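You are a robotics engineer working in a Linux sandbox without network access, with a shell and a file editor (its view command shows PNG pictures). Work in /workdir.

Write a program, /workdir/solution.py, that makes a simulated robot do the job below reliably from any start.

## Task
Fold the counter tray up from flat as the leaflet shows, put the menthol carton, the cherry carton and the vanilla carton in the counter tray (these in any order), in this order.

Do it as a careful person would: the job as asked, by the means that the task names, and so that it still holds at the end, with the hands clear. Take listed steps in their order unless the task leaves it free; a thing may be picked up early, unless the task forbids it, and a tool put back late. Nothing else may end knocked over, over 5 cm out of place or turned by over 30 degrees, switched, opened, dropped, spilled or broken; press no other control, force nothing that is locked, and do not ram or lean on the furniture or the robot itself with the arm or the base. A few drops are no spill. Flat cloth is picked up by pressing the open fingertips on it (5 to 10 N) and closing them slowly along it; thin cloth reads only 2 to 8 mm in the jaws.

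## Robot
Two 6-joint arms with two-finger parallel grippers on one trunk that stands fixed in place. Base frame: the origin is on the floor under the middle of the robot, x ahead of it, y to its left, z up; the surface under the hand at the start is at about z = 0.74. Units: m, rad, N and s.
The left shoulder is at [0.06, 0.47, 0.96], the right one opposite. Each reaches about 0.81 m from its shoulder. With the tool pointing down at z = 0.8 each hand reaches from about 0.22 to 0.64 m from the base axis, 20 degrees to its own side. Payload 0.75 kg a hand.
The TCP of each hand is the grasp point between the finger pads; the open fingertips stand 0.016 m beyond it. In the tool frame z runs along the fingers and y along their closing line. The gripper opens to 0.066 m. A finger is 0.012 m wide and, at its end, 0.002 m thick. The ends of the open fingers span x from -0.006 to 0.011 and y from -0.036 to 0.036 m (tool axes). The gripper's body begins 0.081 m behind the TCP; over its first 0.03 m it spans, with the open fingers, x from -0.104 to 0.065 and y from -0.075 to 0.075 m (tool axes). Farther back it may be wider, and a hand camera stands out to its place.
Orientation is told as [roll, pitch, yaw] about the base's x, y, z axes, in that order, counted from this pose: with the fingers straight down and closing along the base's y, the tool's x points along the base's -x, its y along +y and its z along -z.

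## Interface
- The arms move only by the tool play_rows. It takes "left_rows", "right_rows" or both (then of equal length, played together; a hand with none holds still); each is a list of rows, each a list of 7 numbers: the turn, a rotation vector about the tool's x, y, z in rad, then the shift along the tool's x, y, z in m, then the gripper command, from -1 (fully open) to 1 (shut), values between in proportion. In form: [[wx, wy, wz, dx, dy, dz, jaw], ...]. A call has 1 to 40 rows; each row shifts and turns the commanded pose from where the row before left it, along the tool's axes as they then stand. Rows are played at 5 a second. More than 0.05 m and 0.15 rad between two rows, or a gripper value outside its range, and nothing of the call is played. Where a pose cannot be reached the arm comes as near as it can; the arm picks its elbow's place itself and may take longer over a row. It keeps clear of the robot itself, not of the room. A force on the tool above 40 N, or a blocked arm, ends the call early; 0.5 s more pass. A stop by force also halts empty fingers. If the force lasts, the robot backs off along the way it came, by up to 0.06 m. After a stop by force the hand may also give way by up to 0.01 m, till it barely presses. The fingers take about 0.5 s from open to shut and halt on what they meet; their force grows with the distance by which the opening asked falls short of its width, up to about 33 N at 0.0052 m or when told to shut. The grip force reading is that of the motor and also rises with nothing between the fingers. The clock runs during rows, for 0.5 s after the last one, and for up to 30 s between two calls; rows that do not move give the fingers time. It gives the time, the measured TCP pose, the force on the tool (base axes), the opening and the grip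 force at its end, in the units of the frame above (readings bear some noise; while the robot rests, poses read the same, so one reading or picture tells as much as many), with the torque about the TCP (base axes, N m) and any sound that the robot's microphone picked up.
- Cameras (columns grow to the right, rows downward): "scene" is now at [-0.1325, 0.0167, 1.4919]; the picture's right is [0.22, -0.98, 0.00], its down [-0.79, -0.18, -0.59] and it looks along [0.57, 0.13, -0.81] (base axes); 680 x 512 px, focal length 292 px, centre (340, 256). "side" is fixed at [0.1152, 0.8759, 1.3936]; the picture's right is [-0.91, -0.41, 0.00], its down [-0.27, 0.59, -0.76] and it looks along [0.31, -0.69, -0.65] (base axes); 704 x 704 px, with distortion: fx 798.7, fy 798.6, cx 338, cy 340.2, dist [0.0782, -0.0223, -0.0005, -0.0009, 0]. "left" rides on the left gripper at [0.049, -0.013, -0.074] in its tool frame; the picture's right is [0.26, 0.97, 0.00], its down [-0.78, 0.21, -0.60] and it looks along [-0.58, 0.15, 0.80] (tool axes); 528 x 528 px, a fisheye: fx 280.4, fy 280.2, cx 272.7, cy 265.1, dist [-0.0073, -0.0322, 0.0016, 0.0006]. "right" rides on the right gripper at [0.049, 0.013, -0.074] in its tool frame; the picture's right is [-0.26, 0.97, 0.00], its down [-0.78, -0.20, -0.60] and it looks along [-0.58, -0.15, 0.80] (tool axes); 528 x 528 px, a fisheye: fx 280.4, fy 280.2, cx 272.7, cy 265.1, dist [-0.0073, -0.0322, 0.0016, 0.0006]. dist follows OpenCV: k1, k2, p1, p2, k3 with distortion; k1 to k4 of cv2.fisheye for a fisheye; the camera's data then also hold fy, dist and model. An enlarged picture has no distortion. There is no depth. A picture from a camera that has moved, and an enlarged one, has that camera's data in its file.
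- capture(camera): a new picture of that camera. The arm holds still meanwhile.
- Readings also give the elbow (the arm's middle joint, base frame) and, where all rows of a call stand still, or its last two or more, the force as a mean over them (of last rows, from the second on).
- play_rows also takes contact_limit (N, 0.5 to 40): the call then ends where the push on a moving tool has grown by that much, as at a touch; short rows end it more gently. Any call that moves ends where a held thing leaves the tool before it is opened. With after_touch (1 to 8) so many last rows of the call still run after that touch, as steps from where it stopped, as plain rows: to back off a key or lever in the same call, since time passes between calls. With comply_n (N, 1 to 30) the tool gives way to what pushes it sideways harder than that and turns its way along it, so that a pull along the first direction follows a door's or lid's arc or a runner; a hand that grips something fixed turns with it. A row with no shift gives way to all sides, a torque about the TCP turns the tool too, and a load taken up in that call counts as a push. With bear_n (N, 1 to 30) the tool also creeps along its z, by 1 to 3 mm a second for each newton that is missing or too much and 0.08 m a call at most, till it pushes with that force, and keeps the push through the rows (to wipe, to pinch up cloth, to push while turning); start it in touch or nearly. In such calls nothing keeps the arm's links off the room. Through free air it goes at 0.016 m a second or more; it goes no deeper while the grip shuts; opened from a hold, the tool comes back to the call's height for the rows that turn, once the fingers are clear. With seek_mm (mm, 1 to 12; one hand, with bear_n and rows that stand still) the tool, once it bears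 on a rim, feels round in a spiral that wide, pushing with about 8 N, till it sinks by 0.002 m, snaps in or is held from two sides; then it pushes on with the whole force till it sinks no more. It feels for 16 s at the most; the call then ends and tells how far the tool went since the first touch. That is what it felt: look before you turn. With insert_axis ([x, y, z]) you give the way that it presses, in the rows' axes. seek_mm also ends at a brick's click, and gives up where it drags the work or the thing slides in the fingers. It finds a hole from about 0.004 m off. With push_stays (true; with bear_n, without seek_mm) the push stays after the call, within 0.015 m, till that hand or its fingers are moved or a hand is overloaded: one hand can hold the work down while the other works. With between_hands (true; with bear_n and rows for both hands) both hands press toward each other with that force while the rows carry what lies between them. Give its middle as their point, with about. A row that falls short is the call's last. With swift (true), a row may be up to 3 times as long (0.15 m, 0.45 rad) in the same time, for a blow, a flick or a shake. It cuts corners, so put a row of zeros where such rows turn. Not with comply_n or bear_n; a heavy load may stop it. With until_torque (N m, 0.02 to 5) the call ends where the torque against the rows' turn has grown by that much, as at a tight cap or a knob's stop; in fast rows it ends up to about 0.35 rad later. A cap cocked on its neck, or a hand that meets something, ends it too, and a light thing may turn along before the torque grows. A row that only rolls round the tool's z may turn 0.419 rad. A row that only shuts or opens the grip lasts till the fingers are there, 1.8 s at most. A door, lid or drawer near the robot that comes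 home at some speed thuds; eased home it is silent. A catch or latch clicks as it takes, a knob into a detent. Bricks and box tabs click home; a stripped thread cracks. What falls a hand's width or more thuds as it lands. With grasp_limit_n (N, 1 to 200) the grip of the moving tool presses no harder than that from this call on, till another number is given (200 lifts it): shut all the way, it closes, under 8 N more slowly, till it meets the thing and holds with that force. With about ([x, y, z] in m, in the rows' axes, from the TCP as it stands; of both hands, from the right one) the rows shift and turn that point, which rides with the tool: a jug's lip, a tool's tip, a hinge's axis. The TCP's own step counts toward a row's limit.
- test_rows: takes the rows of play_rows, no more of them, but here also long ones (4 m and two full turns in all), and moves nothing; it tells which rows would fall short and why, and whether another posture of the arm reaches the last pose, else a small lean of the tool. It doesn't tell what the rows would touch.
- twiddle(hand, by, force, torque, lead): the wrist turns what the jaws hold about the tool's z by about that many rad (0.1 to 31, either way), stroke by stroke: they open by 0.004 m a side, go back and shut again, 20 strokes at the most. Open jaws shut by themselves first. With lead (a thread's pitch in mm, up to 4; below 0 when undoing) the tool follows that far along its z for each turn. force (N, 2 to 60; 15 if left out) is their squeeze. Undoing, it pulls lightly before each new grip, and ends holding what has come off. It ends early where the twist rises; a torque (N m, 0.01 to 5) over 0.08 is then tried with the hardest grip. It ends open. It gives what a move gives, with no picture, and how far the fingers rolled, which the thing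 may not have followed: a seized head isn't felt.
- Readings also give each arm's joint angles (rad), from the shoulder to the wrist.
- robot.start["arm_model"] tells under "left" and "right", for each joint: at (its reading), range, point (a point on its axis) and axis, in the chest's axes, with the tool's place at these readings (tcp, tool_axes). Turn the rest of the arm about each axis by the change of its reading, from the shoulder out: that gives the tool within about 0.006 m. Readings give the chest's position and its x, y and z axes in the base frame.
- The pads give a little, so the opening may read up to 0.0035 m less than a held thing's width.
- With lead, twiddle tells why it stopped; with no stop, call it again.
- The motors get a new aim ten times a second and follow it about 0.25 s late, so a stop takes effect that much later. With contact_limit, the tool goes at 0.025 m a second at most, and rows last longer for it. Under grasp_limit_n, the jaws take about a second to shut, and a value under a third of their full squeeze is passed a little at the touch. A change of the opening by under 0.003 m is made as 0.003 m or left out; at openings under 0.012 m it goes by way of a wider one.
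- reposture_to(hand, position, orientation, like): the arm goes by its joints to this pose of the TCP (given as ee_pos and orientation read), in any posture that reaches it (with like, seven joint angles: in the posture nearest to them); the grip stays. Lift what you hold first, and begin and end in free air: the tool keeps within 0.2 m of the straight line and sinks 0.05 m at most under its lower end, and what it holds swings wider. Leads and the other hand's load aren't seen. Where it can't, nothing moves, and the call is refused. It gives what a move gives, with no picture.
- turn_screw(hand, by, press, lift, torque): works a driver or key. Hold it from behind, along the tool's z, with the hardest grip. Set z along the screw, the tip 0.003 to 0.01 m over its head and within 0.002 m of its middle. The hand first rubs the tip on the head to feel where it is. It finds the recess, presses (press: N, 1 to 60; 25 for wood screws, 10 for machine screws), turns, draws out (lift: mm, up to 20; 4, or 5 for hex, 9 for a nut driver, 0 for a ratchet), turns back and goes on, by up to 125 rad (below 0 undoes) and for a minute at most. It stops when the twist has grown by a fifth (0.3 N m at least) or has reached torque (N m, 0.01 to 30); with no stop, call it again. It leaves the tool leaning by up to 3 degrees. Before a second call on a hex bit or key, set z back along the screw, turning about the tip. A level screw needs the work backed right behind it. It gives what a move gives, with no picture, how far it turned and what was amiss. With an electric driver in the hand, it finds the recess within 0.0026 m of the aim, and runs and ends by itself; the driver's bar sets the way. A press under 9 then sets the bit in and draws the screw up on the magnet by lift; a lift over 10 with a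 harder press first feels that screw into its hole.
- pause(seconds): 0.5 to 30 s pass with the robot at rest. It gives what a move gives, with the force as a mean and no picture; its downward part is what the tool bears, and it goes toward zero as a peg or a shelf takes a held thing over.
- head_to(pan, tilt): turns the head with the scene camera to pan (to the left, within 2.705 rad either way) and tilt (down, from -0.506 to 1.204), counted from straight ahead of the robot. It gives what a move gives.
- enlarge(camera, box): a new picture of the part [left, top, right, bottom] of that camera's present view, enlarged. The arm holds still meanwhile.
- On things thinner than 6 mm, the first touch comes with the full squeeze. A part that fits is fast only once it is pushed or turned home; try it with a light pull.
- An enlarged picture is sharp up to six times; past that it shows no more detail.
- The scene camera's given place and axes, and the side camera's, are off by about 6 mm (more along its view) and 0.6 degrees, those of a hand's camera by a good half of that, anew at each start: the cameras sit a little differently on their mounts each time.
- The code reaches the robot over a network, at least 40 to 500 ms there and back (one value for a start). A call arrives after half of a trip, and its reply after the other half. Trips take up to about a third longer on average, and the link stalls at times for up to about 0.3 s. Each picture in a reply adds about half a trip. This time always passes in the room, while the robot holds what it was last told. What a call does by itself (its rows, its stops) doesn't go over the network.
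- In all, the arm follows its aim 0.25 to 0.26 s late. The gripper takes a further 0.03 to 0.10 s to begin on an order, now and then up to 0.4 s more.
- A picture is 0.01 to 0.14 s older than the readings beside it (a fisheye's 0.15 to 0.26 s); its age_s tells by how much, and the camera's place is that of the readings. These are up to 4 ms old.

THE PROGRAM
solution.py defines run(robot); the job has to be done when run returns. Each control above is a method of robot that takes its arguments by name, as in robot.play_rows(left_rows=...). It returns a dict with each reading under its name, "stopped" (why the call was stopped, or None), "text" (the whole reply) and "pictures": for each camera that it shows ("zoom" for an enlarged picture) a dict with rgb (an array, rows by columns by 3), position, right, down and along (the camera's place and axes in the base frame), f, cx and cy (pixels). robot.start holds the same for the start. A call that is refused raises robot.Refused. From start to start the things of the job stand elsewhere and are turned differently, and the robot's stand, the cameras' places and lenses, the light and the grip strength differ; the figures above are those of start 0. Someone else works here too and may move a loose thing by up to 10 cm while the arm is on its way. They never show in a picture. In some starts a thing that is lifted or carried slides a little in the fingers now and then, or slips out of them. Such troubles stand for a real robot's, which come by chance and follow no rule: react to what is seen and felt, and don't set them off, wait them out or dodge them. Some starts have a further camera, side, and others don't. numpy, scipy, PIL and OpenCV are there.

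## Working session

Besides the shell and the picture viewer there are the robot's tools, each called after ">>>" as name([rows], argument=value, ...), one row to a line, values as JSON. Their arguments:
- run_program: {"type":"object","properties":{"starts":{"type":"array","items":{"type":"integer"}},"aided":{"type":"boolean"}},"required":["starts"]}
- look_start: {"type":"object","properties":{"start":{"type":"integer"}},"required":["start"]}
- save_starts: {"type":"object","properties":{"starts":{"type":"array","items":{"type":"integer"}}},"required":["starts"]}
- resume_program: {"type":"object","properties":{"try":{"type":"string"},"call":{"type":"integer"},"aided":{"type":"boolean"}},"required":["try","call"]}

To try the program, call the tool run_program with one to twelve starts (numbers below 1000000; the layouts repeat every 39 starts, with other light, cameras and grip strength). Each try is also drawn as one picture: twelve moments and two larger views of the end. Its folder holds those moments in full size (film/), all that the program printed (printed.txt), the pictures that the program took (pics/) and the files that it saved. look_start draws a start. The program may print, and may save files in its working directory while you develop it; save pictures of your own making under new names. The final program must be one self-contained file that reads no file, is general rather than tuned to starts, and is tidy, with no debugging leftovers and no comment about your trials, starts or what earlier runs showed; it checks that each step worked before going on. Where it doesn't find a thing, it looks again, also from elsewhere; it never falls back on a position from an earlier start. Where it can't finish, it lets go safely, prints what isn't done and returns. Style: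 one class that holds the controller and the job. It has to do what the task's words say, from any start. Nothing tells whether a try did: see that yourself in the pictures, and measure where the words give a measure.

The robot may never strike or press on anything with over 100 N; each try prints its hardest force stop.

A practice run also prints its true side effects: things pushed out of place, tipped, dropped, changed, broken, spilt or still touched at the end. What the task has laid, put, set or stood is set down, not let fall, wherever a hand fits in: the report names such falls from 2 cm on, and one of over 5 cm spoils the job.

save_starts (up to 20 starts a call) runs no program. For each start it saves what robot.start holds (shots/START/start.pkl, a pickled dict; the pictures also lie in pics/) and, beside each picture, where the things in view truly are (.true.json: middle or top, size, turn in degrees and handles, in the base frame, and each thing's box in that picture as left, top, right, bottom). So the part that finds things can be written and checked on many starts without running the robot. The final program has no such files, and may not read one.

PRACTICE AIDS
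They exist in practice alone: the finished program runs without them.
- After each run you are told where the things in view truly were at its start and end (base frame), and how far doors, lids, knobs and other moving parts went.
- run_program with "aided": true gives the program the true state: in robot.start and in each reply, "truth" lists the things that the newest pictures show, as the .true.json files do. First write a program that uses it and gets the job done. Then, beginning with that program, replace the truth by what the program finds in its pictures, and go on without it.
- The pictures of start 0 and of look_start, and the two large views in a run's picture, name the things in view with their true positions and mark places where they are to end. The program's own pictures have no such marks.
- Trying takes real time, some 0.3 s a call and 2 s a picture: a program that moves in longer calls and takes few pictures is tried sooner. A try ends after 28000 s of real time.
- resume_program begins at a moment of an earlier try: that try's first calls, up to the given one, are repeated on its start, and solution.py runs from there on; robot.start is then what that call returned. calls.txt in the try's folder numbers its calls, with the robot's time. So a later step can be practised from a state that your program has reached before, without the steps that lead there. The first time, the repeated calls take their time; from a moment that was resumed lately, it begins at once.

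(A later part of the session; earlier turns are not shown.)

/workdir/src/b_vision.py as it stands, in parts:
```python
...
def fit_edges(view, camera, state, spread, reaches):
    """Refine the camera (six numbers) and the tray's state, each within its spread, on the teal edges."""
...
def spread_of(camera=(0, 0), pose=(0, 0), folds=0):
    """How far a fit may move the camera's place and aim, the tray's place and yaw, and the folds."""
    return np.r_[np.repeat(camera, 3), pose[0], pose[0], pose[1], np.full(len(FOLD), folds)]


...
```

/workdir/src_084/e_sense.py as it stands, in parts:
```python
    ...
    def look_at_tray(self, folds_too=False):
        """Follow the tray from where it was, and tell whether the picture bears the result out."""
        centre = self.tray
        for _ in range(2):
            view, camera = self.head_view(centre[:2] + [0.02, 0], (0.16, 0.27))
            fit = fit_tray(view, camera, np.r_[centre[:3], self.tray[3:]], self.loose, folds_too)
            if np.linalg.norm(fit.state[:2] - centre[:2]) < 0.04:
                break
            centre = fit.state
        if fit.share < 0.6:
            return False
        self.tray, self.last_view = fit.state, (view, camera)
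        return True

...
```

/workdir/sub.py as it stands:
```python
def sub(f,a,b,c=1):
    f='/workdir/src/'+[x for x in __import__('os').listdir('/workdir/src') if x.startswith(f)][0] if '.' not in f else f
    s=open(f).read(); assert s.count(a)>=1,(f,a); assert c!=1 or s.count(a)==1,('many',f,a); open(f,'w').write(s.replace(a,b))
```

```bash
cd /workdir; cat src/a_model.py src/c_arm.py; cat dev.py mk2.py
```

```text
"""Fold a roll-end counter tray up from its flat blank and put three cartons into it.

Lengths are in metres and fold angles in degrees. The tray's own frame has u along its length
(towards the left arm), v across it (towards the robot) and z up from the table top.
"""
import itertools
import re
from collections import Counter
from contextlib import suppress
from types import SimpleNamespace

import cv2
import numpy as np
from scipy import ndimage
from scipy.optimize import least_squares
from scipy.spatial.transform import Rotation

TABLE = 0.74
X, Y, Z = np.eye(3)
SIGNS = (1, -1)


def unit(vector):
    vector = np.asarray(vector, float)
    return vector / np.linalg.norm(vector, axis=-1, keepdims=True)


def turn(rotvec):
    return cv2.Rodrigues(np.asarray(rotvec, float))[0]


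def rotvec_of(matrix):
    return Rotation.from_matrix(matrix).as_rotvec()


def spin(axis, degrees):
    return turn(np.radians(degrees) * np.asarray(axis, float))


def sind(degrees):
    return np.sin(np.radians(degrees))


def cosd(degrees):
    return np.cos(np.radians(degrees))


def ramp(first, last, step):
    """Even steps, none longer than step, from just after first up to last."""
    return np.linspace(first, last, int(np.ceil(abs(last - first) / step - 1e-9)) + 1)[1:]


# ---------------------------------------------------------------------------------------------
# The blank and the cartons

CARD, PIVOT = 0.003, 0.001
FLOOR_U, FLOOR_V = 0.1159, 0.0624
EAR_U = 0.112
WALL, OUTER, TOP, INNER = 0.0526, 0.053, 0.0067, 0.0504
CARTON = np.array([0.07, 0.044, 0.044])

# A point on each crease and its axis, in the flat blank.
CREASES = {('wall', sv): (sv * FLOOR_V * Y, sv * X) for sv in SIGNS}
CREASES.update({('ear', su, sv): (su * EAR_U * X, -su * Y) for su in SIGNS for sv in SIGNS})
CREASES.update({(name, su): (su * u * X, -su * Y) for su in SIGNS for name, u in (
    ('outer', FLOOR_U), ('top', FLOOR_U + OUTER), ('inner', FLOOR_U + OUTER + TOP))})
# A state of the tray is x, y, yaw and then the fold angle of each crease.
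FOLD = {crease: 3 + k for k, crease in enumerate(CREASES)}


def make_panel(outline_mm, creases, signs=(1, 1), solid=True):
    """A convex slab of card: its face planes, which of them are teal, and points on its edges."""
    corners = np.c_[np.array(outline_mm) * signs / 1000, np.zeros(len(outline_mm))]
    top = CARD if solid else CARD + 1e-4
    planes, teal, edges = [[0, 0, 1, top], [0, 0, -1, 0]], [solid, solid], []
    for a, b in zip(corners, np.roll(corners, -1, 0)):
        normal = np.cross(unit(b - a), Z)
        normal *= np.sign(normal @ (a - corners.mean(0)))
        planes.append([*normal, normal @ a])
        teal.append(any(max(abs(np.cross(p - at, axis)[2]) for p in (a, b)) < 1e-6 for at, axis in CREASES.values()))
        count = int(np.linalg.norm(b - a) / 0.005)
        edges += [(a + (b - a) * (k + 0.5) / count + z * Z, unit(b - a), teal[-1]) for k in range(count) for z in (0, top)]
    points, tangents, on_crease = map(np.array, zip(*edges))
    return SimpleNamespace(creases=creases, corners=corners, points=points, tangents=tangents, on_crease=on_crease,
                           planes=np.array(planes + planes[:8 - len(planes)]), teal=np.resize(teal, 8))


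def make_blank():
    def box(u0, u1, v0, v1):
        return [(u0, v0), (u1, v0), (u1, v1), (u0, v1)]

    ear = [(112, 113), (144, 111), (168.9, 97.3), (168.9, 68.3), (165.3, 64.6), (112, 64.4)]
    panels = [make_panel(box(-115.9, 115.9, -62.4, 62.4), [])]
    for s in SIGNS:
        flap = [('outer', s), ('top', s), ('inner', s)]
        panels += [make_panel(box(-112, 112, 62.4, 115), [('wall', s)], (1, s)),
                   make_panel(box(115.9, 168.9, -63.2, 63.2), flap[:1], (s, 1)),
                   make_panel(box(168.9, 175.6, -59.3, 59.3), flap[:2], (s, 1)),
                   make_panel([(175.6, -59.3), (226, -56.3), (226, 56.3), (175.6, 59.3)], flap, (s, 1))]
        for sv in SIGNS:
            panels += [make_panel(ear, [('wall', sv), ('ear', s, sv)], (s, sv)),
                       make_panel(box(226, 229, 20.5, 44.5), flap, (s, sv), solid=False),
                       make_panel(box(106.2, 110.8, 19.8, 45.4), [], (s, sv), solid=False)]
    return panels


PANELS = make_blank()
ON_CREASE = np.concatenate([panel.on_crease for panel in PANELS])


def lying(pose):
    """Origin and axes of something that lies on the table at x, y, yaw."""
    return np.array([pose[0], pose[1], TABLE]), spin(Z, pose[2])


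def place(panel, state):
    """Origin and axes that carry a panel from the flat blank to where it is in this state."""
    origin, axes = lying(state)
    for crease in panel.creases:
        at, axis = CREASES[crease]
        at = at + Z * PIVOT
        folded = axes @ spin(axis, state[FOLD[crease]])
        origin, axes = origin + (axes - folded) @ at, folded
    return origin, axes


def cast(eye, targets, state, panels):
    """For rays from eye through targets: the depth of the first hit (1 at the target), and if it is teal."""
    depth, teal = np.full(len(targets), np.inf), np.zeros(len(targets), bool)
    rays = (targets - eye).T.astype('f4')
    for panel in panels:
        origin, axes = place(panel, state)
        normals = panel.planes[:, :3] @ axes.T
        slope = normals.astype('f4') @ rays + np.float32(1e-12)
        meet = (panel.planes[:, 3] - normals @ (eye - origin)).astype('f4')[:, None] / slope
        entering = np.where(slope < 0, meet, 0)
        enter = entering.max(0)
        hit = (enter < np.where(slope > 0, meet, np.inf).min(0)) & (enter < depth)
        depth[hit], teal[hit] = enter[hit], panel.teal[entering[:, hit].argmax(0)]
    return depth, teal


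def edge_points(state):
    placed = [(panel, *place(panel, state)) for panel in PANELS]
    return (np.vstack([origin + panel.points @ axes.T for panel, origin, axes in placed]),
            np.vstack([panel.tangents @ axes.T for panel, _, axes in placed]))


def carton_corners(pose):
    origin, axes = lying(pose)
    return origin + (np.array(list(itertools.product((-0.5, 0.5), (-0.5, 0.5), (0, 1)))) * CARTON) @ axes.T


# ---------------------------------------------------------------------------------------------
# The arms. A side is 1 for the left arm and -1 for the right one.

HAND = {1: 'left', -1: 'right'}
DOWN = np.diag([-1., 1, -1])
FLANGE = np.array([[0, 0, 1], [0, 1, 0], [-1, 0, 0.]])
UPPER_ARM, ELBOW_OFFSET, FOREARM, WRIST = np.hypot(0.3, 0.06), np.arctan2(0.06, 0.3), 0.3, 0.2
JOINT_RANGE = np.array([[-3.054, -1.815, 0.035, -3.054, -1.83, -3.054], [3.054, 1.2217, 3.107, 3.054, 2.199, 3.054]])
FINGERTIP, TIP_WIDTH = np.array([0.003, 0, 0.01575]), 0.012
OPEN, TOGETHER, SHUT = 0.066, 0.0007, 0
# Corners of the gripper's body in the tool frame. Its nose is the part that stands out along -x.
BODY = np.array([(x, s * y, z) for s in SIGNS for x, y, z in (
    (-0.03, 0.077, -0.07), (0.025, 0.077, -0.07), (-0.03, 0.077, -0.1), (0.025, 0.077, -0.1), (0.065, 0.03, -0.066),
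    (0.065, 0.03, -0.1), (-0.03, 0.03, -0.07), (-0.065, 0.025, -0.081), (-0.104, 0.025, -0.081), (-0.125, 0.025, -0.12),
    (-0.04, 0.04, -0.15), (0.04, 0.04, -0.15), (-0.04, 0.04, -0.22), (0.04, 0.04, -0.22))])


def shoulder(side):
    return np.array([0.06, 0.47 * side, 0.96])


def forward(side, q):
    """TCP, tool axes, elbow and wrist for six joint angles."""
    waist = turn(-side * q[0] * Z)
    elbow = shoulder(side) + waist @ turn((q[1] + ELBOW_OFFSET) * Y) @ Z * UPPER_ARM
    forearm = waist @ turn((q[1] + q[2] - np.pi / 2) * Y)
    wrist = elbow + forearm[:, 0] * FOREARM
    axes = forearm @ turn(-side * q[3] * X) @ turn(q[4] * Y) @ turn(-side * q[5] * X) @ FLANGE
    return wrist + WRIST * axes[:, 2], axes, elbow, wrist


def inverse(side, position, axes):
    """The elbow-up joint angles of a tool pose, or None beyond the arm's length."""
    wrist = position - WRIST * axes[:, 2] - shoulder(side)
    length = np.linalg.norm(wrist)
    if length > UPPER_ARM + FOREARM - 1e-4:
        return None
    heading, rise = np.arctan2(wrist[1], wrist[0]), np.arcsin(wrist[2] / length)
    bend = [np.arccos((a ** 2 + length ** 2 - b ** 2) / (2 * a * length))
            for a, b in ((UPPER_ARM, FOREARM), (FOREARM, UPPER_ARM))]
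    lift, pitch = np.pi / 2 - rise - bend[0] - ELBOW_OFFSET, bend[1] - rise
    rest = (turn(heading * Z) @ turn(pitch * Y)).T @ axes @ FLANGE.T
    return np.array([-side * heading, lift, pitch - lift + np.pi / 2, -side * np.arctan2(rest[1, 0], -rest[2, 0]),
                     np.arccos(np.clip(rest[0, 0], -1, 1)), -side * np.arctan2(rest[0, 1], rest[0, 2])])


def joint_torques(side, q, force=0 * Z, lever=0 * Z):
    """Torques that bear the arm's weight and push with a force at a lever from the TCP."""
    offset = forward(side, q)[1].T @ lever

    def work(q):
        position, axes, elbow, wrist = forward(side, q)
        hand = wrist + axes @ [-0.012, 0, 0.085]
        return np.array([9.81 * (0.93 * elbow + 0.45 * wrist + 0.9 * hand)[2], force @ (position + axes @ offset)])

    return (np.array([work(q + 1e-6 * step) for step in np.eye(6)]) - work(q)).T / 1e-6


def aim(tip, axes, gap, finger=0 * Z, force=0 * Z):
    """A waypoint: the tip of the finger on the side that finger points to, or else the middle between the tips."""
    offset = FINGERTIP + Y * np.sign(axes[:, 1] @ finger) * gap / 2
    return SimpleNamespace(position=tip - axes @ offset, tip=tip, axes=axes, gap=gap, force=force)


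def varied(point, shift=0 * Z, **changes):
    return SimpleNamespace(**{**vars(point), 'position': point.position + shift, 'tip': point.tip + shift, **changes})


def reachable(side, point):
    q = inverse(side, point.position, point.axes)
    if q is None or q[2] < 0.45 or q[4] < 0.15:
        return False
    return (q > JOINT_RANGE[0] + 0.06).all() and (q < JOINT_RANGE[1] - 0.06).all()


def between(start, end, step, angle):
    """Poses from just after start up to end, on a straight line, in steps no longer than these."""
    swing = rotvec_of(start[1].T @ end[1])
    count = max(1, int(np.ceil(max(np.linalg.norm(end[0] - start[0]) / step, np.linalg.norm(swing) / angle))))
    return [(start[0] + (end[0] - start[0]) * k, start[1] @ turn(swing * k)) for k in np.arange(1, count + 1) / count]


def line(start, end, step=0.015):
    poses = between((start.position, start.axes), (end.position, end.axes), step, 0.11)
    return [varied(end, position - end.position, axes=axes) for position, axes in poses]


def swing(side, start, end):
    """A straight way on which the tool turns as its joints would, so that none runs into a limit."""
    first, last = (inverse(side, point.position, point.axes) for point in (start, end))
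    if first is None or last is None:
        raise RuntimeError(f'the {HAND[side]} hand cannot reach that far')
    count = 1 + int(max(np.abs(last - first).max() / 0.1, np.linalg.norm(end.position - start.position) / 0.035))
    return [varied(end, (start.position - end.position) * (1 - k), axes=forward(side, first + (last - first) * k)[1])
            for k in np.arange(1, count + 1) / count]


def hull(point):
    """Points that outline the hand at a waypoint."""
    fingers = [(x, s * (point.gap / 2 + y), z) for s in SIGNS for x, y, z in (
        (0.003, 0.002, 0.016), (0.003, 0.008, 0.002), (0.003, 0.014, -0.012), (-0.02, 0.026, -0.04), (0.02, 0.026, -0.04))]
    return point.position + np.vstack([fingers, BODY]) @ point.axes.T


def apart(first, second):
    return np.linalg.norm(hull(first)[:, None] - hull(second), axis=2).min()


def local(pose, points):
    origin, axes = lying(pose)
    return (points - origin) @ axes


def carried(point, first, last):
    """The waypoint that keeps its place on a thing which goes from one pose on the table to another."""
    origin, axes = lying(last)
    position, tip = origin + local(first, np.array([point.position, point.tip])) @ axes.T
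    return varied(point, position=position, tip=tip, axes=spin(Z, last[2] - first[2]) @ point.axes)


import pickle, time, traceback, sys as _sys
np.set_printoptions(precision=1, suppress=True, linewidth=220)
_LOG = open('log.txt', 'w')
def print(*a):
    __import__('builtins').print(*a, file=_LOG, flush=True)
def _caller():
    f = _sys._getframe(2); names = []
    while f and f.f_code.co_name != 'run':
        if f.f_code.co_name not in ('play', 'wrapped'): names.append(f.f_code.co_name)
        f = f.f_back
    return '<'.join(names[:2])
def loose_of(T, done):
    L = set()
    if 'folded' in done: return L
    if T.get(('crack',)): L.add(('wall', -1))
    if T.get(('raise_near_wall',)): L.add(('wall', 1))
    for s in SIGNS:
        if T.get(('crease_wall', s)): L |= {('ear', u, s) for u in SIGNS}
        if T.get(('raise_end', s)): L |= {(n, s) for n in ('outer', 'top', 'inner')}
    return L
class Done(BaseException): pass
class Dev(TrayJob):
    n = 0; truth = None; t = 0
    def note(self, reply):
        if reply is not self.robot.start: self.n += 1
        self.t = reply.get('t', self.t)
        if reply.get('truth'): self.truth = {**(self.truth or {}), **{t['name']: t for t in reply['truth']}}
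        for l in reply['text'].split('\n'):
            if not l.startswith(('t:', 'left_', 'right_', 'chest', 'head pan', 'left joints allow', 'right joints allow', 'taken', 'stops so far')) and 'times; it has' not in l and reply is not self.robot.start: print('   >>', l[:160])
        if 'left_force' in reply: self.F = {s: np.array(reply[HAND[s] + '_force']) for s in SIGNS}
        return super().note(reply)
    def tru(self):
        T = self.truth
        if not T or 'counter tray' not in T: return ''
        t = T['counter tray']; o = f"({t['centre'][0]*1e3:.0f},{t['centre'][1]*1e3:.0f},{t['yaw']%180:.0f},t{t['tilt']})"
        for n in sorted(T):
            if 'now' in T[n] and abs(T[n]['now']) > 1.5: o += ' ' + ''.join(w[0] for w in n.split()[2:]) + f"={T[n]['now']:.0f}"
        return o
    def play(self, paths, free=False, **kw):
        who = _caller()
        if SPLIT and not free and who.split('<')[0] in SPLIT and max(map(len, paths.values())) > SPLIT[who.split('<')[0]]:
            m = SPLIT[who.split('<')[0]]
            for k in range(0, max(map(len, paths.values())), m): self.logged(who, {s: (p[k:k + m] or p[-1:]) for s, p in paths.items()}, free, **kw)
            return
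        self.logged(who, paths, free, **kw)
    def logged(self, who, paths, free, **kw):
        try: TrayJob.play(self, paths, free, **kw)
        finally:
            o = f'  {self.n} {who}'
            for s in paths:
                a = self.arms[s]; h = self.here(s); tip = (local(self.tray, a.aim.tip) if self.tray is not None else a.aim.tip) * 1e3
                o += f" {HAND[s][0]}@{tip.round().astype(int).tolist()} e{(h.position - a.aim.position) * 1e3} F{self.F[s].round().astype(int).tolist()} g{a.gap * 1e3:.0f}".replace(', ', ',')
            if not who.startswith('travel') or max(np.linalg.norm(self.here(s).position - self.arms[s].aim.position) for s in paths) > 0.003: print(o, '' if free else self.tru())
            if who.split('<')[0] in PICS and not free and 'side' in self.robot.start['pictures']: self.note(self.robot.capture(camera='side'))
    def look_at_tray(self, folds_too=False):
        before = self.tray.copy(); ok = super().look_at_tray(folds_too); s = self.tray
        v, cam = self.seen_last
        pickle.dump(dict(jpg=cv2.imencode('.png', v['rgb'])[1], meta={k: x for k, x in v.items() if not (isinstance(x, np.ndarray) and x.ndim > 1)}, cam=cam, before=before, after=s.copy(), truth=self.truth, folds_too=folds_too, done=set(self.done), loose=set(self.loose)), open(f'look_{self.n}.pkl', 'wb'))
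        names = 'bw fw rbe rfe lbe lfe row rwt riw low lwt liw'.split()
        print(' LOOK' if folds_too else '  look', self.n, ok, f"({s[0]*1e3:.1f},{s[1]*1e3:.1f},{s[2]:.1f})", ' '.join(f'{n}={a:.1f}' for n, a in zip(names, s[3:]) if abs(a) > 2.5 and folds_too), '| true', self.tru() if folds_too else self.tru().split(' ')[0])
        return ok
    def head_view(self, *a):
        self.seen_last = super().head_view(*a); return self.seen_last
    def sight(self, side, view, camera):
        k = len(self.sightings); super().sight(side, view, camera)
        print('  sight', side, (self.sightings[-1].camera[0] - camera[0]) * 1e3 if len(self.sightings) > k else 'none')
    def calibrate(self, stage, count):
        super().calibrate(stage, count)
        print('  cal', [np.degrees(a.offsets) for a in self.arms.values()], self.scene_change * 1e3)
    def next_step(self):
        step = super().next_step()
        cs = ' '.join(f"{n[0]}({p[0]*1e3:.0f},{p[1]*1e3:.0f},{p[2]%180:.0f})" for n, p in self.cartons.items())
        if cs != getattr(self, 'cs', '') and (not step or step[0].__name__ in ('calibrate', 'put_aside', 'put_in', 'move_tray', 'seek_carton')): print('  cartons', cs, 'unseen', self.unseen, 'stand', None if self.table.stand is None else self.table.stand[:, :2].ravel() * 100, 'bench', self.bench if self.bench is None else self.bench * [1e3, 1e3, 1])
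        self.cs = cs
        print('STEP', self.n, f't={self.t:.0f} real={time.time() - T0:.0f}', step and (step[0].__name__, *step[1:]))
        self.steps = getattr(self, 'steps', 0) + 1
        if step and (step[0].__name__ in UNTIL or self.steps > MAXSTEPS): raise Done
        return step
    def survey(self):
        d = {k: v for k, v in vars(self).items() if k not in ('robot', 'last_view', 'steps', 'seen_last')}
        d['scene'] = {**d['scene'], 'rgb': np.zeros(d['scene']['rgb'].shape[:2] + (0,))}; d['table'] = None; d['tries'] = {(k[0].__name__, *k[1:]): n for k, n in self.tries.items()}
        pickle.dump(d, open(f'state_{self.n}.pkl', 'wb')); print('MARK', self.n)
        super().survey()
    def wake(self):
        if STATE is None: return super().wake()
        vars(self).update(STATE); self.loose = STATE.get('loose', loose_of(STATE['tries'], STATE['done'])); self.tries = Counter({(getattr(self, k[0]), *k[1:]): n for k, n in STATE['tries'].items()})
def run(robot):
    global T0; T0 = time.time()
    try: Dev(robot).run()
    except Done: pass
    except Exception: print(traceback.format_exc())
import sys,base64,glob,argparse
ap=argparse.ArgumentParser(); ap.add_argument('-r',nargs=2); ap.add_argument('-u',default=''); ap.add_argument('-m',type=int,default=99); ap.add_argument('-s',default=''); ap.add_argument('-p',default=''); ap.add_argument('-f',action='store_true'); ap.add_argument('-x'); a=ap.parse_args()
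src=''.join(open(f).read() for f in sorted(glob.glob('src/*.py')))
if not a.f:
    st='None'
    if a.r: st=f'pickle.loads(__import__("base64").b64decode({base64.b64encode(open(glob.glob(f"runs/{a.r[0]}*")[0]+f"/state_{a.r[1]}.pkl","rb").read())!r}))'
    src+=open('dev.py').read()+f"\nUNTIL={a.u.split(',')!r}\nMAXSTEPS={a.m}\nSPLIT={ {k.split(':')[0]:int(k.split(':')[1]) for k in a.s.split(',') if k}!r}\nPICS={a.p.split(',')!r}\n"+(open(a.x).read() if a.x else '')+f"STATE={st}\n"
compile(src,'solution.py','exec'); open('solution.py','w').write(src)
```

```bash
cd /workdir; python3 - <<'E'
from sub import sub
sub('e_', """        if fit.share < 0.6:
            return False
        self.tray""", """        share = fit.share
        if share < 0.6 and 'squared' not in self.done:
            # Before the calibration the camera's own error may be what spoils the match.
            share = fit_edges(view, camera, fit.state, spread_of(camera=(0.03, 0.05)), (12, 8, 5, 3, 3)).share
        if share < 0.6:
            return False
        self.tray""")
E
cat seg.sh; ls runs | tail -14; ./seg.sh 088_start20 424 456; echo; ./seg.sh 088_start11 431 452; echo; ./seg.sh 088_start7 438 458
```

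```text
#!/bin/bash
# seg.sh RUN FROM_MARK TO_MARK
sed -n "/^MARK $2\$/,/^MARK $3\$/p" runs/$1/log.txt | grep -v 'travel<\|^MARK' | grep -v "${4:-press<hold\|^  look.*True}" | sed -E 's/ [lr][bf]e=(8[0-9]|90)(\.[0-9])?//g' | cut -c1-175
086_start19
087_start25
088_start11
088_start16
088_start2
088_start20
088_start27
088_start30
088_start38
088_start4
088_start53
088_start65
088_start7
088_start71
 LOOK 429 True (401.7,-9.8,88.4) bw=87.2 fw=89.4 row=34.9 rwt=4.4 | true (399,-10,89,t0) bw=88 fw=88 row=38
STEP 429 t=812 real=491 ('roll_end', 1)
  439 go<roll_end l@[207,0,48] e[-0.3  0.8 -1.8] F[-5,2,4] g60 
  440 roll_end<attempt l@[92,0,13] e[ 0.7 -5.5  5.4] F[2,-7,-3] g60 (398,-11,89,t0) bw=87 fw=88 riw=50 row=90 rwt=99
   >> stopped in row 12 (right hand): the force on the tool passed its limit at 40 N (the readings are from after the stop); the commanded pose is now the measured on
  443 push_home<roll_end l@[129,-2,21] e[-0.2 -1.6  0.4] F[1,0,-1] g60 r@[-16,0,5] e[0.4 0.3 0.1] F[4,4,-1] g0 (398,0,89,t0) bw=87 fw=88 riw=62 row=88 rwt=85
roll_end: the move was stopped (stopped in row 12 (right hand): the force on the tool passed its limit at 40 N (the readings are from after the stop); the commanded pose is no
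  444 lift<recover l@[129,-2,103] e[ 1.8 -2.7  0.9] F[0,1,-4] g60 (398,9,89,t0) bw=87 fw=88 riw=37 row=50 rwt=54
  445 lift<recover r@[-16,0,87] e[ 0.7  0.2 -2. ] F[0,0,-5] g0 (398,9,89,t0) bw=87 fw=88 riw=37 row=50 rwt=54
 LOOK 450 True (400.7,8.9,88.8) bw=85.9 fw=89.4 row=49.5 rwt=74.5 riw=16.2 | true (398,9,89,t0) bw=87 fw=88 riw=37 row=50 rwt=54
STEP 450 t=855 real=513 ('set_wall', 1)
  453 go<grip_wall r@[-30,64,22] e[ 0.5 -2.4 -0.5] F[-6,-7,3] g45 
  454 grip_wall<set_wall r@[-30,64,20] e[ 1.9 -0.5 -0.8] F[-4,-7,1] g2 (401,9,89,t0) bw=86 fw=88 riw=37 row=50 rwt=54
  455 release_wall<set_wall r@[-30,63,20] e[-0.3 -3.2 -1.9] F[-1,-1,-5] g44 (400,7,89,t0) bw=88 fw=88 riw=37 row=49 rwt=54
  456 lift<release_wall r@[-30,63,102] e[ 1.6 -3.4 -2.5] F[-2,-1,-5] g44 (400,7,89,t0) bw=88 fw=88 riw=37 row=49 rwt=54

 LOOK 436 True (395.9,-12.5,88.3) bw=88.3 fw=88.8 row=35.4 riw=4.8 | true (385,-15,88,t0) bw=89 fw=87 row=38
STEP 436 t=896 real=504 ('roll_end', 1)
  446 go<roll_end l@[207,0,48] e[-1.4  0.5 -1.5] F[-6,4,4] g60 
  447 roll_end<attempt l@[92,0,13] e[ 1.8 -4.6  5.3] F[5,-10,-2] g61 (384,-15,88,t0) bw=88 fw=87 riw=52 row=90 rwt=99
   >> stopped in row 9 (right hand): the force on the tool passed its limit at 40 N (the readings are from after the stop); the commanded pose is now the measured one
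  450 push_home<roll_end l@[127,-3,17] e[ 0.6 -1.2  0.4] F[4,-3,0] g60 r@[-15,0,5] e[ 0.7  0.4 -0.2] F[4,4,1] g0 (386,-3,88,t0) bw=88 fw=87 riw=50 row=88 rwt=96
roll_end: the move was stopped (stopped in row 9 (right hand): the force on the tool passed its limit at 40 N (the readings are from after the stop); the commanded pose is now
  451 lift<recover l@[127,-3,99] e[ 1.  -1.2 -0.3] F[0,1,-6] g60 (386,0,89,t0) bw=88 fw=87 riw=30 row=50 rwt=55
  452 lift<recover r@[-15,0,87] e[-0.7 -0.4 -1. ] F[-1,-1,-4] g0 (386,0,89,t0) bw=88 fw=87 riw=30 row=50 rwt=55

 LOOK 443 True (390.8,-10.4,87.8) bw=87.7 fw=88.6 row=35.9 riw=4.9 | true (388,1,88,t0) bw=87 fw=89 low=38
STEP 443 t=843 real=496 ('roll_end', 1)
  452 go<roll_end l@[206,0,49] e[-1.  -0.   0.5] F[-2,2,3] g60 
  453 roll_end<attempt l@[92,0,13] e[ 1.8 -2.9  4.2] F[6,-7,-1] g60 (387,0,88,t0) bw=87 fw=88 liw=55 low=90 lwt=99
   >> stopped in row 18 (right hand): the force on the tool passed its limit at 40 N (the readings are from after the stop); the commanded pose is now the measured on
  456 push_home<roll_end l@[133,-3,22] e[ 0.3 -0.4  0.3] F[-2,3,-1] g60 r@[-16,-1,8] e[ 0.2 -1.2 -0.3] F[-1,-2,-1] g0 (389,18,89,t0) bw=87 fw=88 liw=63 low=87 lwt=82
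roll_end: the move was stopped (stopped in row 18 (right hand): the force on the tool passed its limit at 40 N (the readings are from after the stop); the commanded pose is no
  457 lift<recover l@[133,-3,104] e[ 1.  -2.3  0.4] F[0,-1,-5] g60 (390,22,89,t0) bw=87 fw=88 liw=40 low=50 lwt=55
  458 lift<recover r@[-16,-1,90] e[ 1.9 -0.3 -2.1] F[0,0,-5] g0 (390,22,89,t0) bw=87 fw=88 liw=40 low=50 lwt=55
```

```bash
cd /workdir; for r in 20 11 7 53 71 2 16 27 65; do echo "== $r"; awk '/STEP.*roll_end/{p=1} /^MARK/{p=0} p' runs/088_start$r/log.txt | grep 'STEP\|press<hold\|push_home\|stopped in' | grep -v '^roll_end' | sed -E 's/ [lr][bf]e=[0-9.]+//g; s/ (bw|fw)=[0-9.]+//g; s/push_home<roll_end/PH/; s/press<hold_down/PR/' | awk '/PR/{last=$0; next} {if(last){print last; last=""} print}' | cut -c1-170 | head -16; done
```

```text
== 20
STEP 429 t=812 real=491 ('roll_end', 1)
  436 PR r@[-14,1,5] e[-0.5 -1.6 -1. ] F[1,2,21] g0 (398,-11,89,t0) row=37
   >> stopped in row 12 (right hand): the force on the tool passed its limit at 40 N (the readings are from after the stop); the commanded pose is now the measured on
  443 PH l@[129,-2,21] e[-0.2 -1.6  0.4] F[1,0,-1] g60 r@[-16,0,5] e[0.4 0.3 0.1] F[4,4,-1] g0 (398,0,89,t0) riw=62 row=88 rwt=85
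STEP 461 t=876 real=526 ('roll_end', 1)
  467 PR r@[-15,-4,5] e[-0.5 -0.7 -0.8] F[6,8,20] g0 (399,7,89,t0) riw=37 row=49 rwt=54
  472 PH l@[105,0,18] e[14.8 21.5  1.9] F[0,-3,-4] g60 r@[-14,-5,5] e[ 0.1 -3.7 -1.2] F[-4,11,25] g0 (399,4,89,t0) riw=36 row=26 rwt=53
  473 go<push_home l@[92,0,13] e[ 1.3  1.1 -1.8] F[-6,6,3] g60 
STEP 502 t=963 real=572 ('roll_end', 1)
  509 PR r@[-15,1,5] e[-0.5 -0.4 -1.1] F[6,6,20] g0 (402,-1,88,t0) riw=36 row=44 rwt=53
  514 PH l@[105,0,18] e[13.9 23.9  0.6] F[-2,-1,-5] g60 r@[-15,0,5] e[-0.7 -3.1 -1.2] F[6,18,24] g0 (401,-3,88,t0) riw=36 row=25 rwt=53
  515 go<push_home l@[92,0,13] e[ 1.2  1.4 -2.5] F[-6,6,2] g60 
STEP 533 t=1028 real=610 ('roll_end', 1)
  539 PR r@[-16,-2,7] e[-1.5 -1.9 -3.1] F[11,12,22] g0 (399,-7,88,t0) riw=36 row=43 rwt=53
  544 PH l@[105,0,18] e[ 0.1  2.9 -0.2] F[-4,-17,-15] g63 r@[-15,-3,7] e[-1.6 -4.9 -3. ] F[-3,11,22] g0 (398,-8,88,t0) riw=121 row=90 rwt=59
  545 PH l@[109,0,18] e[ 1.8  1.  -0.5] F[5,-24,-9] g63 (399,-6,88,t0) riw=120 row=90 rwt=60
== 11
STEP 436 t=896 real=504 ('roll_end', 1)
  443 PR r@[-14,0,5] e[ 1.   0.1 -1.1] F[3,4,21] g0 (385,-15,88,t0) row=38
   >> stopped in row 9 (right hand): the force on the tool passed its limit at 40 N (the readings are from after the stop); the commanded pose is now the measured one
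  450 PH l@[127,-3,17] e[ 0.6 -1.2  0.4] F[4,-3,0] g60 r@[-15,0,5] e[ 0.7  0.4 -0.2] F[4,4,1] g0 (386,-3,88,t0) riw=50 row=88 rwt=96
STEP 457 t=941 real=531 ('roll_end', 1)
  463 PR r@[-15,-1,6] e[ 0.3 -0.7 -1.7] F[6,6,19] g0 (386,0,89,t0) riw=30 row=50 rwt=55
  468 PH l@[105,0,18] e[13.6 20.7  0.1] F[2,-3,-5] g60 r@[-15,-1,6] e[ 0.4 -3.5 -1.7] F[1,14,22] g0 (385,-3,88,t0) riw=29 row=23 rwt=54
  469 go<push_home l@[92,0,13] e[ 1.3  0.2 -1.5] F[-7,7,3] g60 
STEP 498 t=1035 real=581 ('roll_end', 1)
  505 PR r@[-14,-1,6] e[ 0.2 -1.  -2. ] F[2,4,26] g0 (390,-5,88,t0) riw=29 row=42 rwt=54
  510 PH l@[105,0,18] e[13.5 21.2  0.8] F[1,-3,-4] g60 r@[-14,-1,6] e[ 0.6 -3.4 -1.6] F[6,19,25] g0 (390,-8,88,t0) riw=29 row=22 rwt=54
  511 go<push_home l@[92,0,13] e[-0.4 -0.9 -1.1] F[-7,9,5] g60 
STEP 518 t=1082 real=608 ('roll_end', 1)
  525 PR r@[-15,-1,5] e[ 1.2  0.3 -0.3] F[4,3,21] g0 (390,-10,88,t0) riw=29 row=46 rwt=54
  530 PH l@[105,0,18] e[-0.1  3.7 -4. ] F[-1,-20,-18] g65 r@[-15,-1,5] e[ 0.7 -0.3  0.2] F[6,22,23] g0 (389,-10,88,t0) riw=111 row=90 rwt=69
  531 PH l@[110,0,14] e[-0.  -1.  -0.3] F[6,-26,-13] g65 (389,-10,88,t0) riw=111 row=90 rwt=69
== 7
STEP 443 t=843 real=496 ('roll_end', 1)
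  449 PR r@[-13,-2,9] e[-0.5 -1.  -2.4] F[8,8,20] g0 (388,1,88,t0) low=38
   >> stopped in row 18 (right hand): the force on the tool passed its limit at 40 N (the readings are from after the stop); the commanded pose is now the measured on
  456 PH l@[133,-3,22] e[ 0.3 -0.4  0.3] F[-2,3,-1] g60 r@[-16,-1,8] e[ 0.2 -1.2 -0.3] F[-1,-2,-1] g0 (389,18,89,t0) liw=63 low=87 lwt=82
STEP 463 t=886 real=520 ('roll_end', 1)
  469 PR r@[-14,0,8] e[-0.1 -0.  -1.1] F[6,8,20] g0 (390,22,89,t0) liw=40 low=50 lwt=55
  474 PH l@[105,0,18] e[11.1 21.7  1.2] F[0,-1,-5] g60 r@[-14,0,8] e[-0.  -2.7 -1.5] F[-4,8,23] g0 (389,20,89,t0) liw=38 low=28 lwt=53
  475 go<push_home l@[92,0,13] e[0.2 1.2 3.7] F[-5,5,4] g60 
STEP 493 t=951 real=559 ('roll_end', 1)
  500 PR r@[-13,-3,8] e[-0.4 -0.4 -1.7] F[4,6,23] g0 (391,20,88,t0) liw=38 low=47 lwt=53
  505 PH l@[105,0,18] e[11.8 21.4  1.4] F[2,-3,-5] g60 r@[-13,-4,8] e[ 0.2 -2.8 -2.2] F[2,15,25] g0 (392,18,88,t0) liw=39 low=29 lwt=53
  506 go<push_home l@[92,0,13] e[ 0.  -0.4 -1.3] F[-6,5,3] g60 
STEP 535 t=1038 real=609 ('roll_end', 1)
  542 PR r@[-14,-2,8] e[-0.2 -0.9 -1.2] F[6,8,22] g0 (395,15,87,t0) liw=39 low=48 lwt=53
  547 PH l@[105,0,18] e[13.5 25.9  0.7] F[-1,-1,-4] g60 r@[-14,-2,8] e[ 0.4 -2.6 -1.6] F[6,18,24] g0 (395,14,87,t0) liw=38 low=26 lwt=53
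  548 go<push_home l@[92,0,13] e[1.9 3.1 1.4] F[-6,6,3] g60 
== 53
STEP 421 t=787 real=478 ('roll_end', 1)
  427 PR r@[-16,-2,5] e[ 0.5  0.2 -1. ] F[3,5,21] g0 (381,-13,96,t0) low=37
  432 PH l@[105,0,18] e[ 3.9 -1.5  9.2] F[-2,-16,-6] g62 r@[-16,-2,5] e[ 1.3 -1.7 -1. ] F[2,18,21] g0 (381,-10,96,t0) liw=66 low=89 lwt=95
  433 PH l@[92,0,13] e[ 1.3 -0.8  1.6] F[-6,6,4] g60 r@[-16,-2,5] e[ 1.  -1.8 -0.7] F[-3,-3,7] g0 (381,-10,96,t0) liw=56 low=89 lwt=98
  434 PH l@[105,0,17] e[4.  7.8 2.8] F[-4,-11,-12] g62 r@[-16,-2,5] e[ 1.9 -2.1 -1. ] F[2,19,22] g0 (382,-9,96,t0) liw=108 low=90 lwt=72
  435 PH l@[113,-5,19] e[ 0.5 -0.4 -0. ] F[6,-27,-12] g63 (382,-9,96,t0) liw=108 low=90 lwt=72
  436 PH l@[103,-6,15] e[-0.   1.   0.6] F[-8,8,2] g60 r@[-16,-2,5] e[ 2.  -2.7 -0.4] F[-6,-5,8] g0 (382,-8,96,t0) liw=99 low=90 lwt=80
STEP 473 t=896 real=547 ('roll_end', -1)
  480 PR l@[13,-1,6] e[ 0.   0.2 -0.8] F[4,-4,24] g0 (386,-4,96,t0) liw=88 low=90 lwt=92 row=37
  485 PH r@[-105,0,18] e[1.9 5.6 7.2] F[-3,24,-9] g64 l@[13,0,6] e[-0.2  1.5 -0.9] F[7,-19,25] g0 (386,-3,96,t0) liw=88 low=90 lwt=92 riw=65 row=89 rwt=96
  486 PH r@[-92,0,13] e[-1.6  3.1  3.1] F[-6,-4,4] g60 l@[13,0,6] e[-0.5  1.3 -0.6] F[-4,5,9] g0 (386,-4,96,t0) liw=88 low=90 lwt=92 riw=56 row=89 rwt=98
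  487 PH r@[-105,0,17] e[ 4.2 -3.4  3.8] F[-5,18,-13] g63 l@[13,0,6] e[-0.1  1.6 -0.9] F[5,-20,25] g0 (386,-4,96,t0) liw=88 low=90 lwt=92 riw=110 row=90 rwt=70
  488 PH r@[-110,-4,21] e[0.1 1.2 0. ] F[4,24,-12] g63 (386,-4,96,t0) liw=88 low=90 lwt=92 riw=110 row=90 rwt=70
  489 PH r@[-99,-5,17] e[-0.8  2.4  0.9] F[-8,-7,2] g60 l@[13,0,6] e[ 0.5  2.8 -0.2] F[0,1,8] g0 (386,-5,96,t0) liw=88 low=90 lwt=92 riw=99 row=90 rwt=80
== 71
STEP 408 t=800 real=483 ('roll_end', 1)
  414 PR r@[-14,-1,7] e[-0.2 -0.2 -0.9] F[3,4,20] g0 (400,-7,88,t0) low=38
  419 PH l@[105,0,18] e[3.5 4.  2.2] F[-5,-16,-14] g63 r@[-14,-1,7] e[-0.3 -0.9 -0.9] F[1,15,22] g0 (400,-7,88,t0) liw=109 low=90 lwt=71
  420 PH l@[110,-4,20] e[ 0.1 -1.1 -0.2] F[2,-24,-10] g63 (400,-7,87,t0) liw=110 low=90 lwt=71
  421 PH l@[99,-4,16] e[ 0.7 -0.4  0.2] F[-7,8,2] g60 r@[-14,-1,7] e[-0.6 -2.1 -0.6] F[-1,-1,9] g0 (400,-7,87,t0) liw=100 low=90 lwt=79
STEP 471 t=935 real=560 ('roll_end', -1)
  477 PR l@[15,-3,6] e[ 0.6  0.3 -0.7] F[8,-8,19] g0 (396,2,90,t0) liw=88 low=89 lwt=91 row=37
  482 PH r@[-105,0,18] e[ 3.  -4.1  1.7] F[-2,16,-13] g63 l@[15,-4,6] e[ 0.2  2.6 -0.9] F[2,-17,20] g0 (396,2,90,t0) liw=88 low=89 lwt=91 riw=108 row=90 rwt=72
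  483 PH r@[-110,-3,20] e[ 0.4  0.8 -0.5] F[6,26,-8] g63 (396,2,91,t0) liw=88 low=89 lwt=91 riw=109 row=90 rwt=71
  484 PH r@[-99,-4,16] e[-0.1  0.6 -0.1] F[-8,-7,2] g60 l@[15,-4,6] e[-0.1  3.7 -0.3] F[-2,2,8] g0 (396,2,91,t0) liw=88 low=90 lwt=91 riw=99 row=90 rwt=80
== 2
STEP 415 t=772 real=470 ('roll_end', 1)
  422 PR r@[-15,0,5] e[ 0.1 -0.7 -0.8] F[6,6,22] g0 (388,1,90,t0) row=36
  427 PH l@[105,0,18] e[3.4 3.5 0.9] F[-1,-19,-14] g64 r@[-14,0,5] e[-0.4 -1.9 -0.7] F[2,15,25] g0 (388,0,90,t0) riw=110 row=90 rwt=70
  428 PH l@[110,-4,19] e[-0.2 -0.9  0. ] F[6,-28,-9] g64 (388,1,90,t0) riw=110 row=90 rwt=70
  429 PH l@[99,-3,15] e[ 1.4 -0.3 -1.6] F[-7,6,2] g60 r@[-14,0,5] e[-0.7 -1.7 -0.4] F[-1,-1,10] g0 (388,1,90,t0) riw=99 row=90 rwt=80
STEP 467 t=874 real=530 ('roll_end', -1)
  474 PR l@[12,0,8] e[ 0.3  0.2 -0.1] F[0,0,23] g0 (386,2,90,t0) low=37 riw=89 row=89 rwt=90
  479 PH r@[-105,0,18] e[ 3.  -4.4  0.6] F[-1,20,-14] g65 l@[14,1,8] e[ 0.1  0.3 -0. ] F[4,-20,26] g0 (386,2,90,t0) liw=110 low=90 lwt=70 riw=89 row=89 rwt=90
  480 PH r@[-110,-4,19] e[-0.1  0.9  0.1] F[1,25,-11] g65 (386,2,90,t0) liw=110 low=90 lwt=70 riw=89 row=89 rwt=90
  481 PH r@[-100,-4,15] e[ 1.5 -2.4 -1.5] F[-7,-8,1] g60 l@[14,1,8] e[0.3 1.6 0.1] F[2,-3,10] g0 (386,1,90,t0) liw=99 low=90 lwt=80 riw=89 row=90 rwt=90
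== 16
STEP 419 t=896 real=508 ('roll_end', 1)
  426 PR r@[-15,-3,6] e[-0.3 -0.6 -1. ] F[8,8,23] g0 (387,-7,85,t0) low=37
  431 PH l@[105,0,18] e[3.  2.4 5.8] F[-2,-18,-8] g63 r@[-14,-3,6] e[-0.5 -2.1 -1.2] F[1,16,23] g0 (387,-7,85,t0) liw=109 low=90 lwt=70
  432 PH l@[109,-3,24] e[0.7 0.7 0.3] F[2,-22,-11] g63 (387,-7,85,t0) liw=107 low=90 lwt=73
  433 PH l@[99,-4,20] e[ 0.9 -0.5  0.4] F[-8,8,2] g60 r@[-14,-3,6] e[ 0.1 -3.8 -0.6] F[2,1,12] g0 (388,-5,85,t0) liw=99 low=90 lwt=80
STEP 470 t=1012 real=572 ('roll_end', -1)
  476 PR l@[15,-1,5] e[-0.2  0.4 -0.5] F[8,-9,22] g0 (388,-4,85,t0) liw=87 low=90 lwt=92 row=36
  481 PH r@[-105,0,18] e[ 3.8 -2.2  4.6] F[-3,13,-7] g62 l@[15,-1,5] e[-0.9  3.1 -0.3] F[3,-18,23] g0 (387,-6,85,t0) liw=87 low=90 lwt=92 riw=103 row=89 rwt=71
  482 PH r@[-108,-4,23] e[ 1.2 -1.   0.1] F[1,19,-7] g62 (388,-6,85,t0) liw=87 low=90 lwt=92 riw=108 row=90 rwt=70
  483 PH r@[-99,-6,19] e[ 2.3 -0.6 -0.7] F[-7,-6,1] g60 l@[15,-1,5] e[ 0.   3.  -0.2] F[-5,9,24] g0 (388,-6,85,t0) liw=87 low=90 lwt=92 riw=99 row=90 rwt=80
== 27
STEP 427 t=935 real=523 ('roll_end', 1)
  434 PR r@[-16,-1,6] e[ 0.4 -0.4 -1. ] F[6,7,21] g0 (396,-3,89,t0) low=37
  439 PH l@[105,0,18] e[3.5 3.9 2. ] F[-2,-16,-12] g62 r@[-16,-1,6] e[ 0.2 -2.  -1.2] F[6,20,26] g0 (396,-2,89,t0) liw=110 low=90 lwt=70
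  440 PH l@[110,-4,20] e[ 0.2 -0.9 -0.1] F[4,-24,-8] g62 (396,-2,89,t0) liw=110 low=90 lwt=70
  441 PH l@[99,-4,16] e[-0.1 -0.7 -1.1] F[-8,7,2] g60 r@[-16,-1,6] e[-0.6 -2.4 -0.6] F[-2,-2,9] g0 (396,-2,89,t0) liw=99 low=90 lwt=80
STEP 479 t=1055 real=592 ('roll_end', -1)
  485 PR l@[16,-1,6] e[ 0.3 -0.  -0.6] F[2,-2,20] g0 (399,-1,89,t0) liw=88 low=90 lwt=91 row=38
  490 PH r@[-105,0,18] e[ 2.1 -3.4  0.4] F[1,19,-14] g63 l@[16,0,6] e[ 0.4  0.8 -0.3] F[5,-20,21] g0 (399,-1,89,t0) liw=88 low=90 lwt=91 riw=110 row=90 rwt=70
  491 PH r@[-109,-3,19] e[ 0.1  0.9 -0.1] F[1,23,-11] g63 (399,-1,89,t0) liw=88 low=90 lwt=91 riw=111 row=90 rwt=69
  492 PH r@[-98,-3,15] e[ 0.1  1.  -0.4] F[-7,-9,3] g60 l@[16,0,6] e[ 0.4  1.  -0.5] F[-1,1,22] g0 (399,-1,89,t0) liw=88 low=90 lwt=91 riw=99 row=90 rwt=80
== 65
STEP 403 t=744 real=465 ('roll_end', 1)
  410 PR r@[-15,0,6] e[-0.6 -1.2  0.1] F[6,6,22] g0 (376,40,77,t0) row=38
  415 PH l@[105,0,18] e[4.3 3.6 0.7] F[-3,-19,-13] g64 r@[-15,-1,6] e[-0.6 -2.2  0.2] F[9,21,26] g0 (376,40,77,t0) riw=110 row=90 rwt=70
  416 PH l@[110,-4,19] e[-0.1 -1.   0. ] F[0,-24,-10] g64 (376,40,77,t0) riw=110 row=90 rwt=70
  417 PH l@[99,-4,15] e[ 0.5  0.2 -1.7] F[-7,5,2] g60 r@[-15,-1,6] e[-0.9 -3.8 -0.1] F[-2,-4,11] g0 (377,42,77,t0) riw=99 row=90 rwt=80
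STEP 455 t=844 real=528 ('roll_end', -1)
  461 PR l@[15,0,7] e[ 0.4 -0.2 -1. ] F[5,-4,23] g0 (379,44,78,t0) low=38 riw=88 row=90 rwt=91
  466 PH r@[-105,0,18] e[ 4.2 -0.8  6.5] F[1,15,-6] g63 l@[15,1,7] e[ 1.4  2.5 -0.7] F[-4,-11,20] g0 (378,38,78,t0) liw=66 low=89 lwt=94 riw=88 row=90 rwt=91
  467 PH r@[-106,-5,25] e[0.6 0.5 0.8] F[2,19,-5] g62 (378,38,78,t0) liw=72 low=89 lwt=90 riw=88 row=90 rwt=91
  468 PH r@[-95,-5,21] e[ 1.7 -1.   0.5] F[-7,-8,2] g60 l@[15,1,7] e[ 1.5  2.2 -0.8] F[-2,5,23] g0 (378,38,78,t0) liw=63 low=88 lwt=90 riw=88 row=90 rwt=91
STEP 474 t=887 real=558 ('roll_end', -1)
  480 PR l@[16,-2,7] e[ 0.2  0.1 -0.6] F[5,-4,22] g0 (379,31,77,t0) liw=39 low=50 lwt=55 riw=88 row=90 rwt=91
  485 PH r@[-105,0,18] e[  5.6 -15.6  -2.7] F[-1,2,-7] g61 l@[16,-1,7] e[ 1.   1.4 -0.5] F[-2,-13,21] g0 (379,32,77,t0) liw=38 low=22 lwt=53 riw=88 row=90 rwt=91
  486 go<push_home r@[-92,0,13] e[ 2.2 -5.7 -0.8] F[-6,-12,6] g61 
STEP 493 t=928 real=585 ('roll_end', -1)
  499 PR l@[16,-2,7] e[ 0.3 -0.3 -0.6] F[5,-5,23] g0 (384,44,77,t0) liw=38 low=32 lwt=55 riw=88 row=89 rwt=91
```

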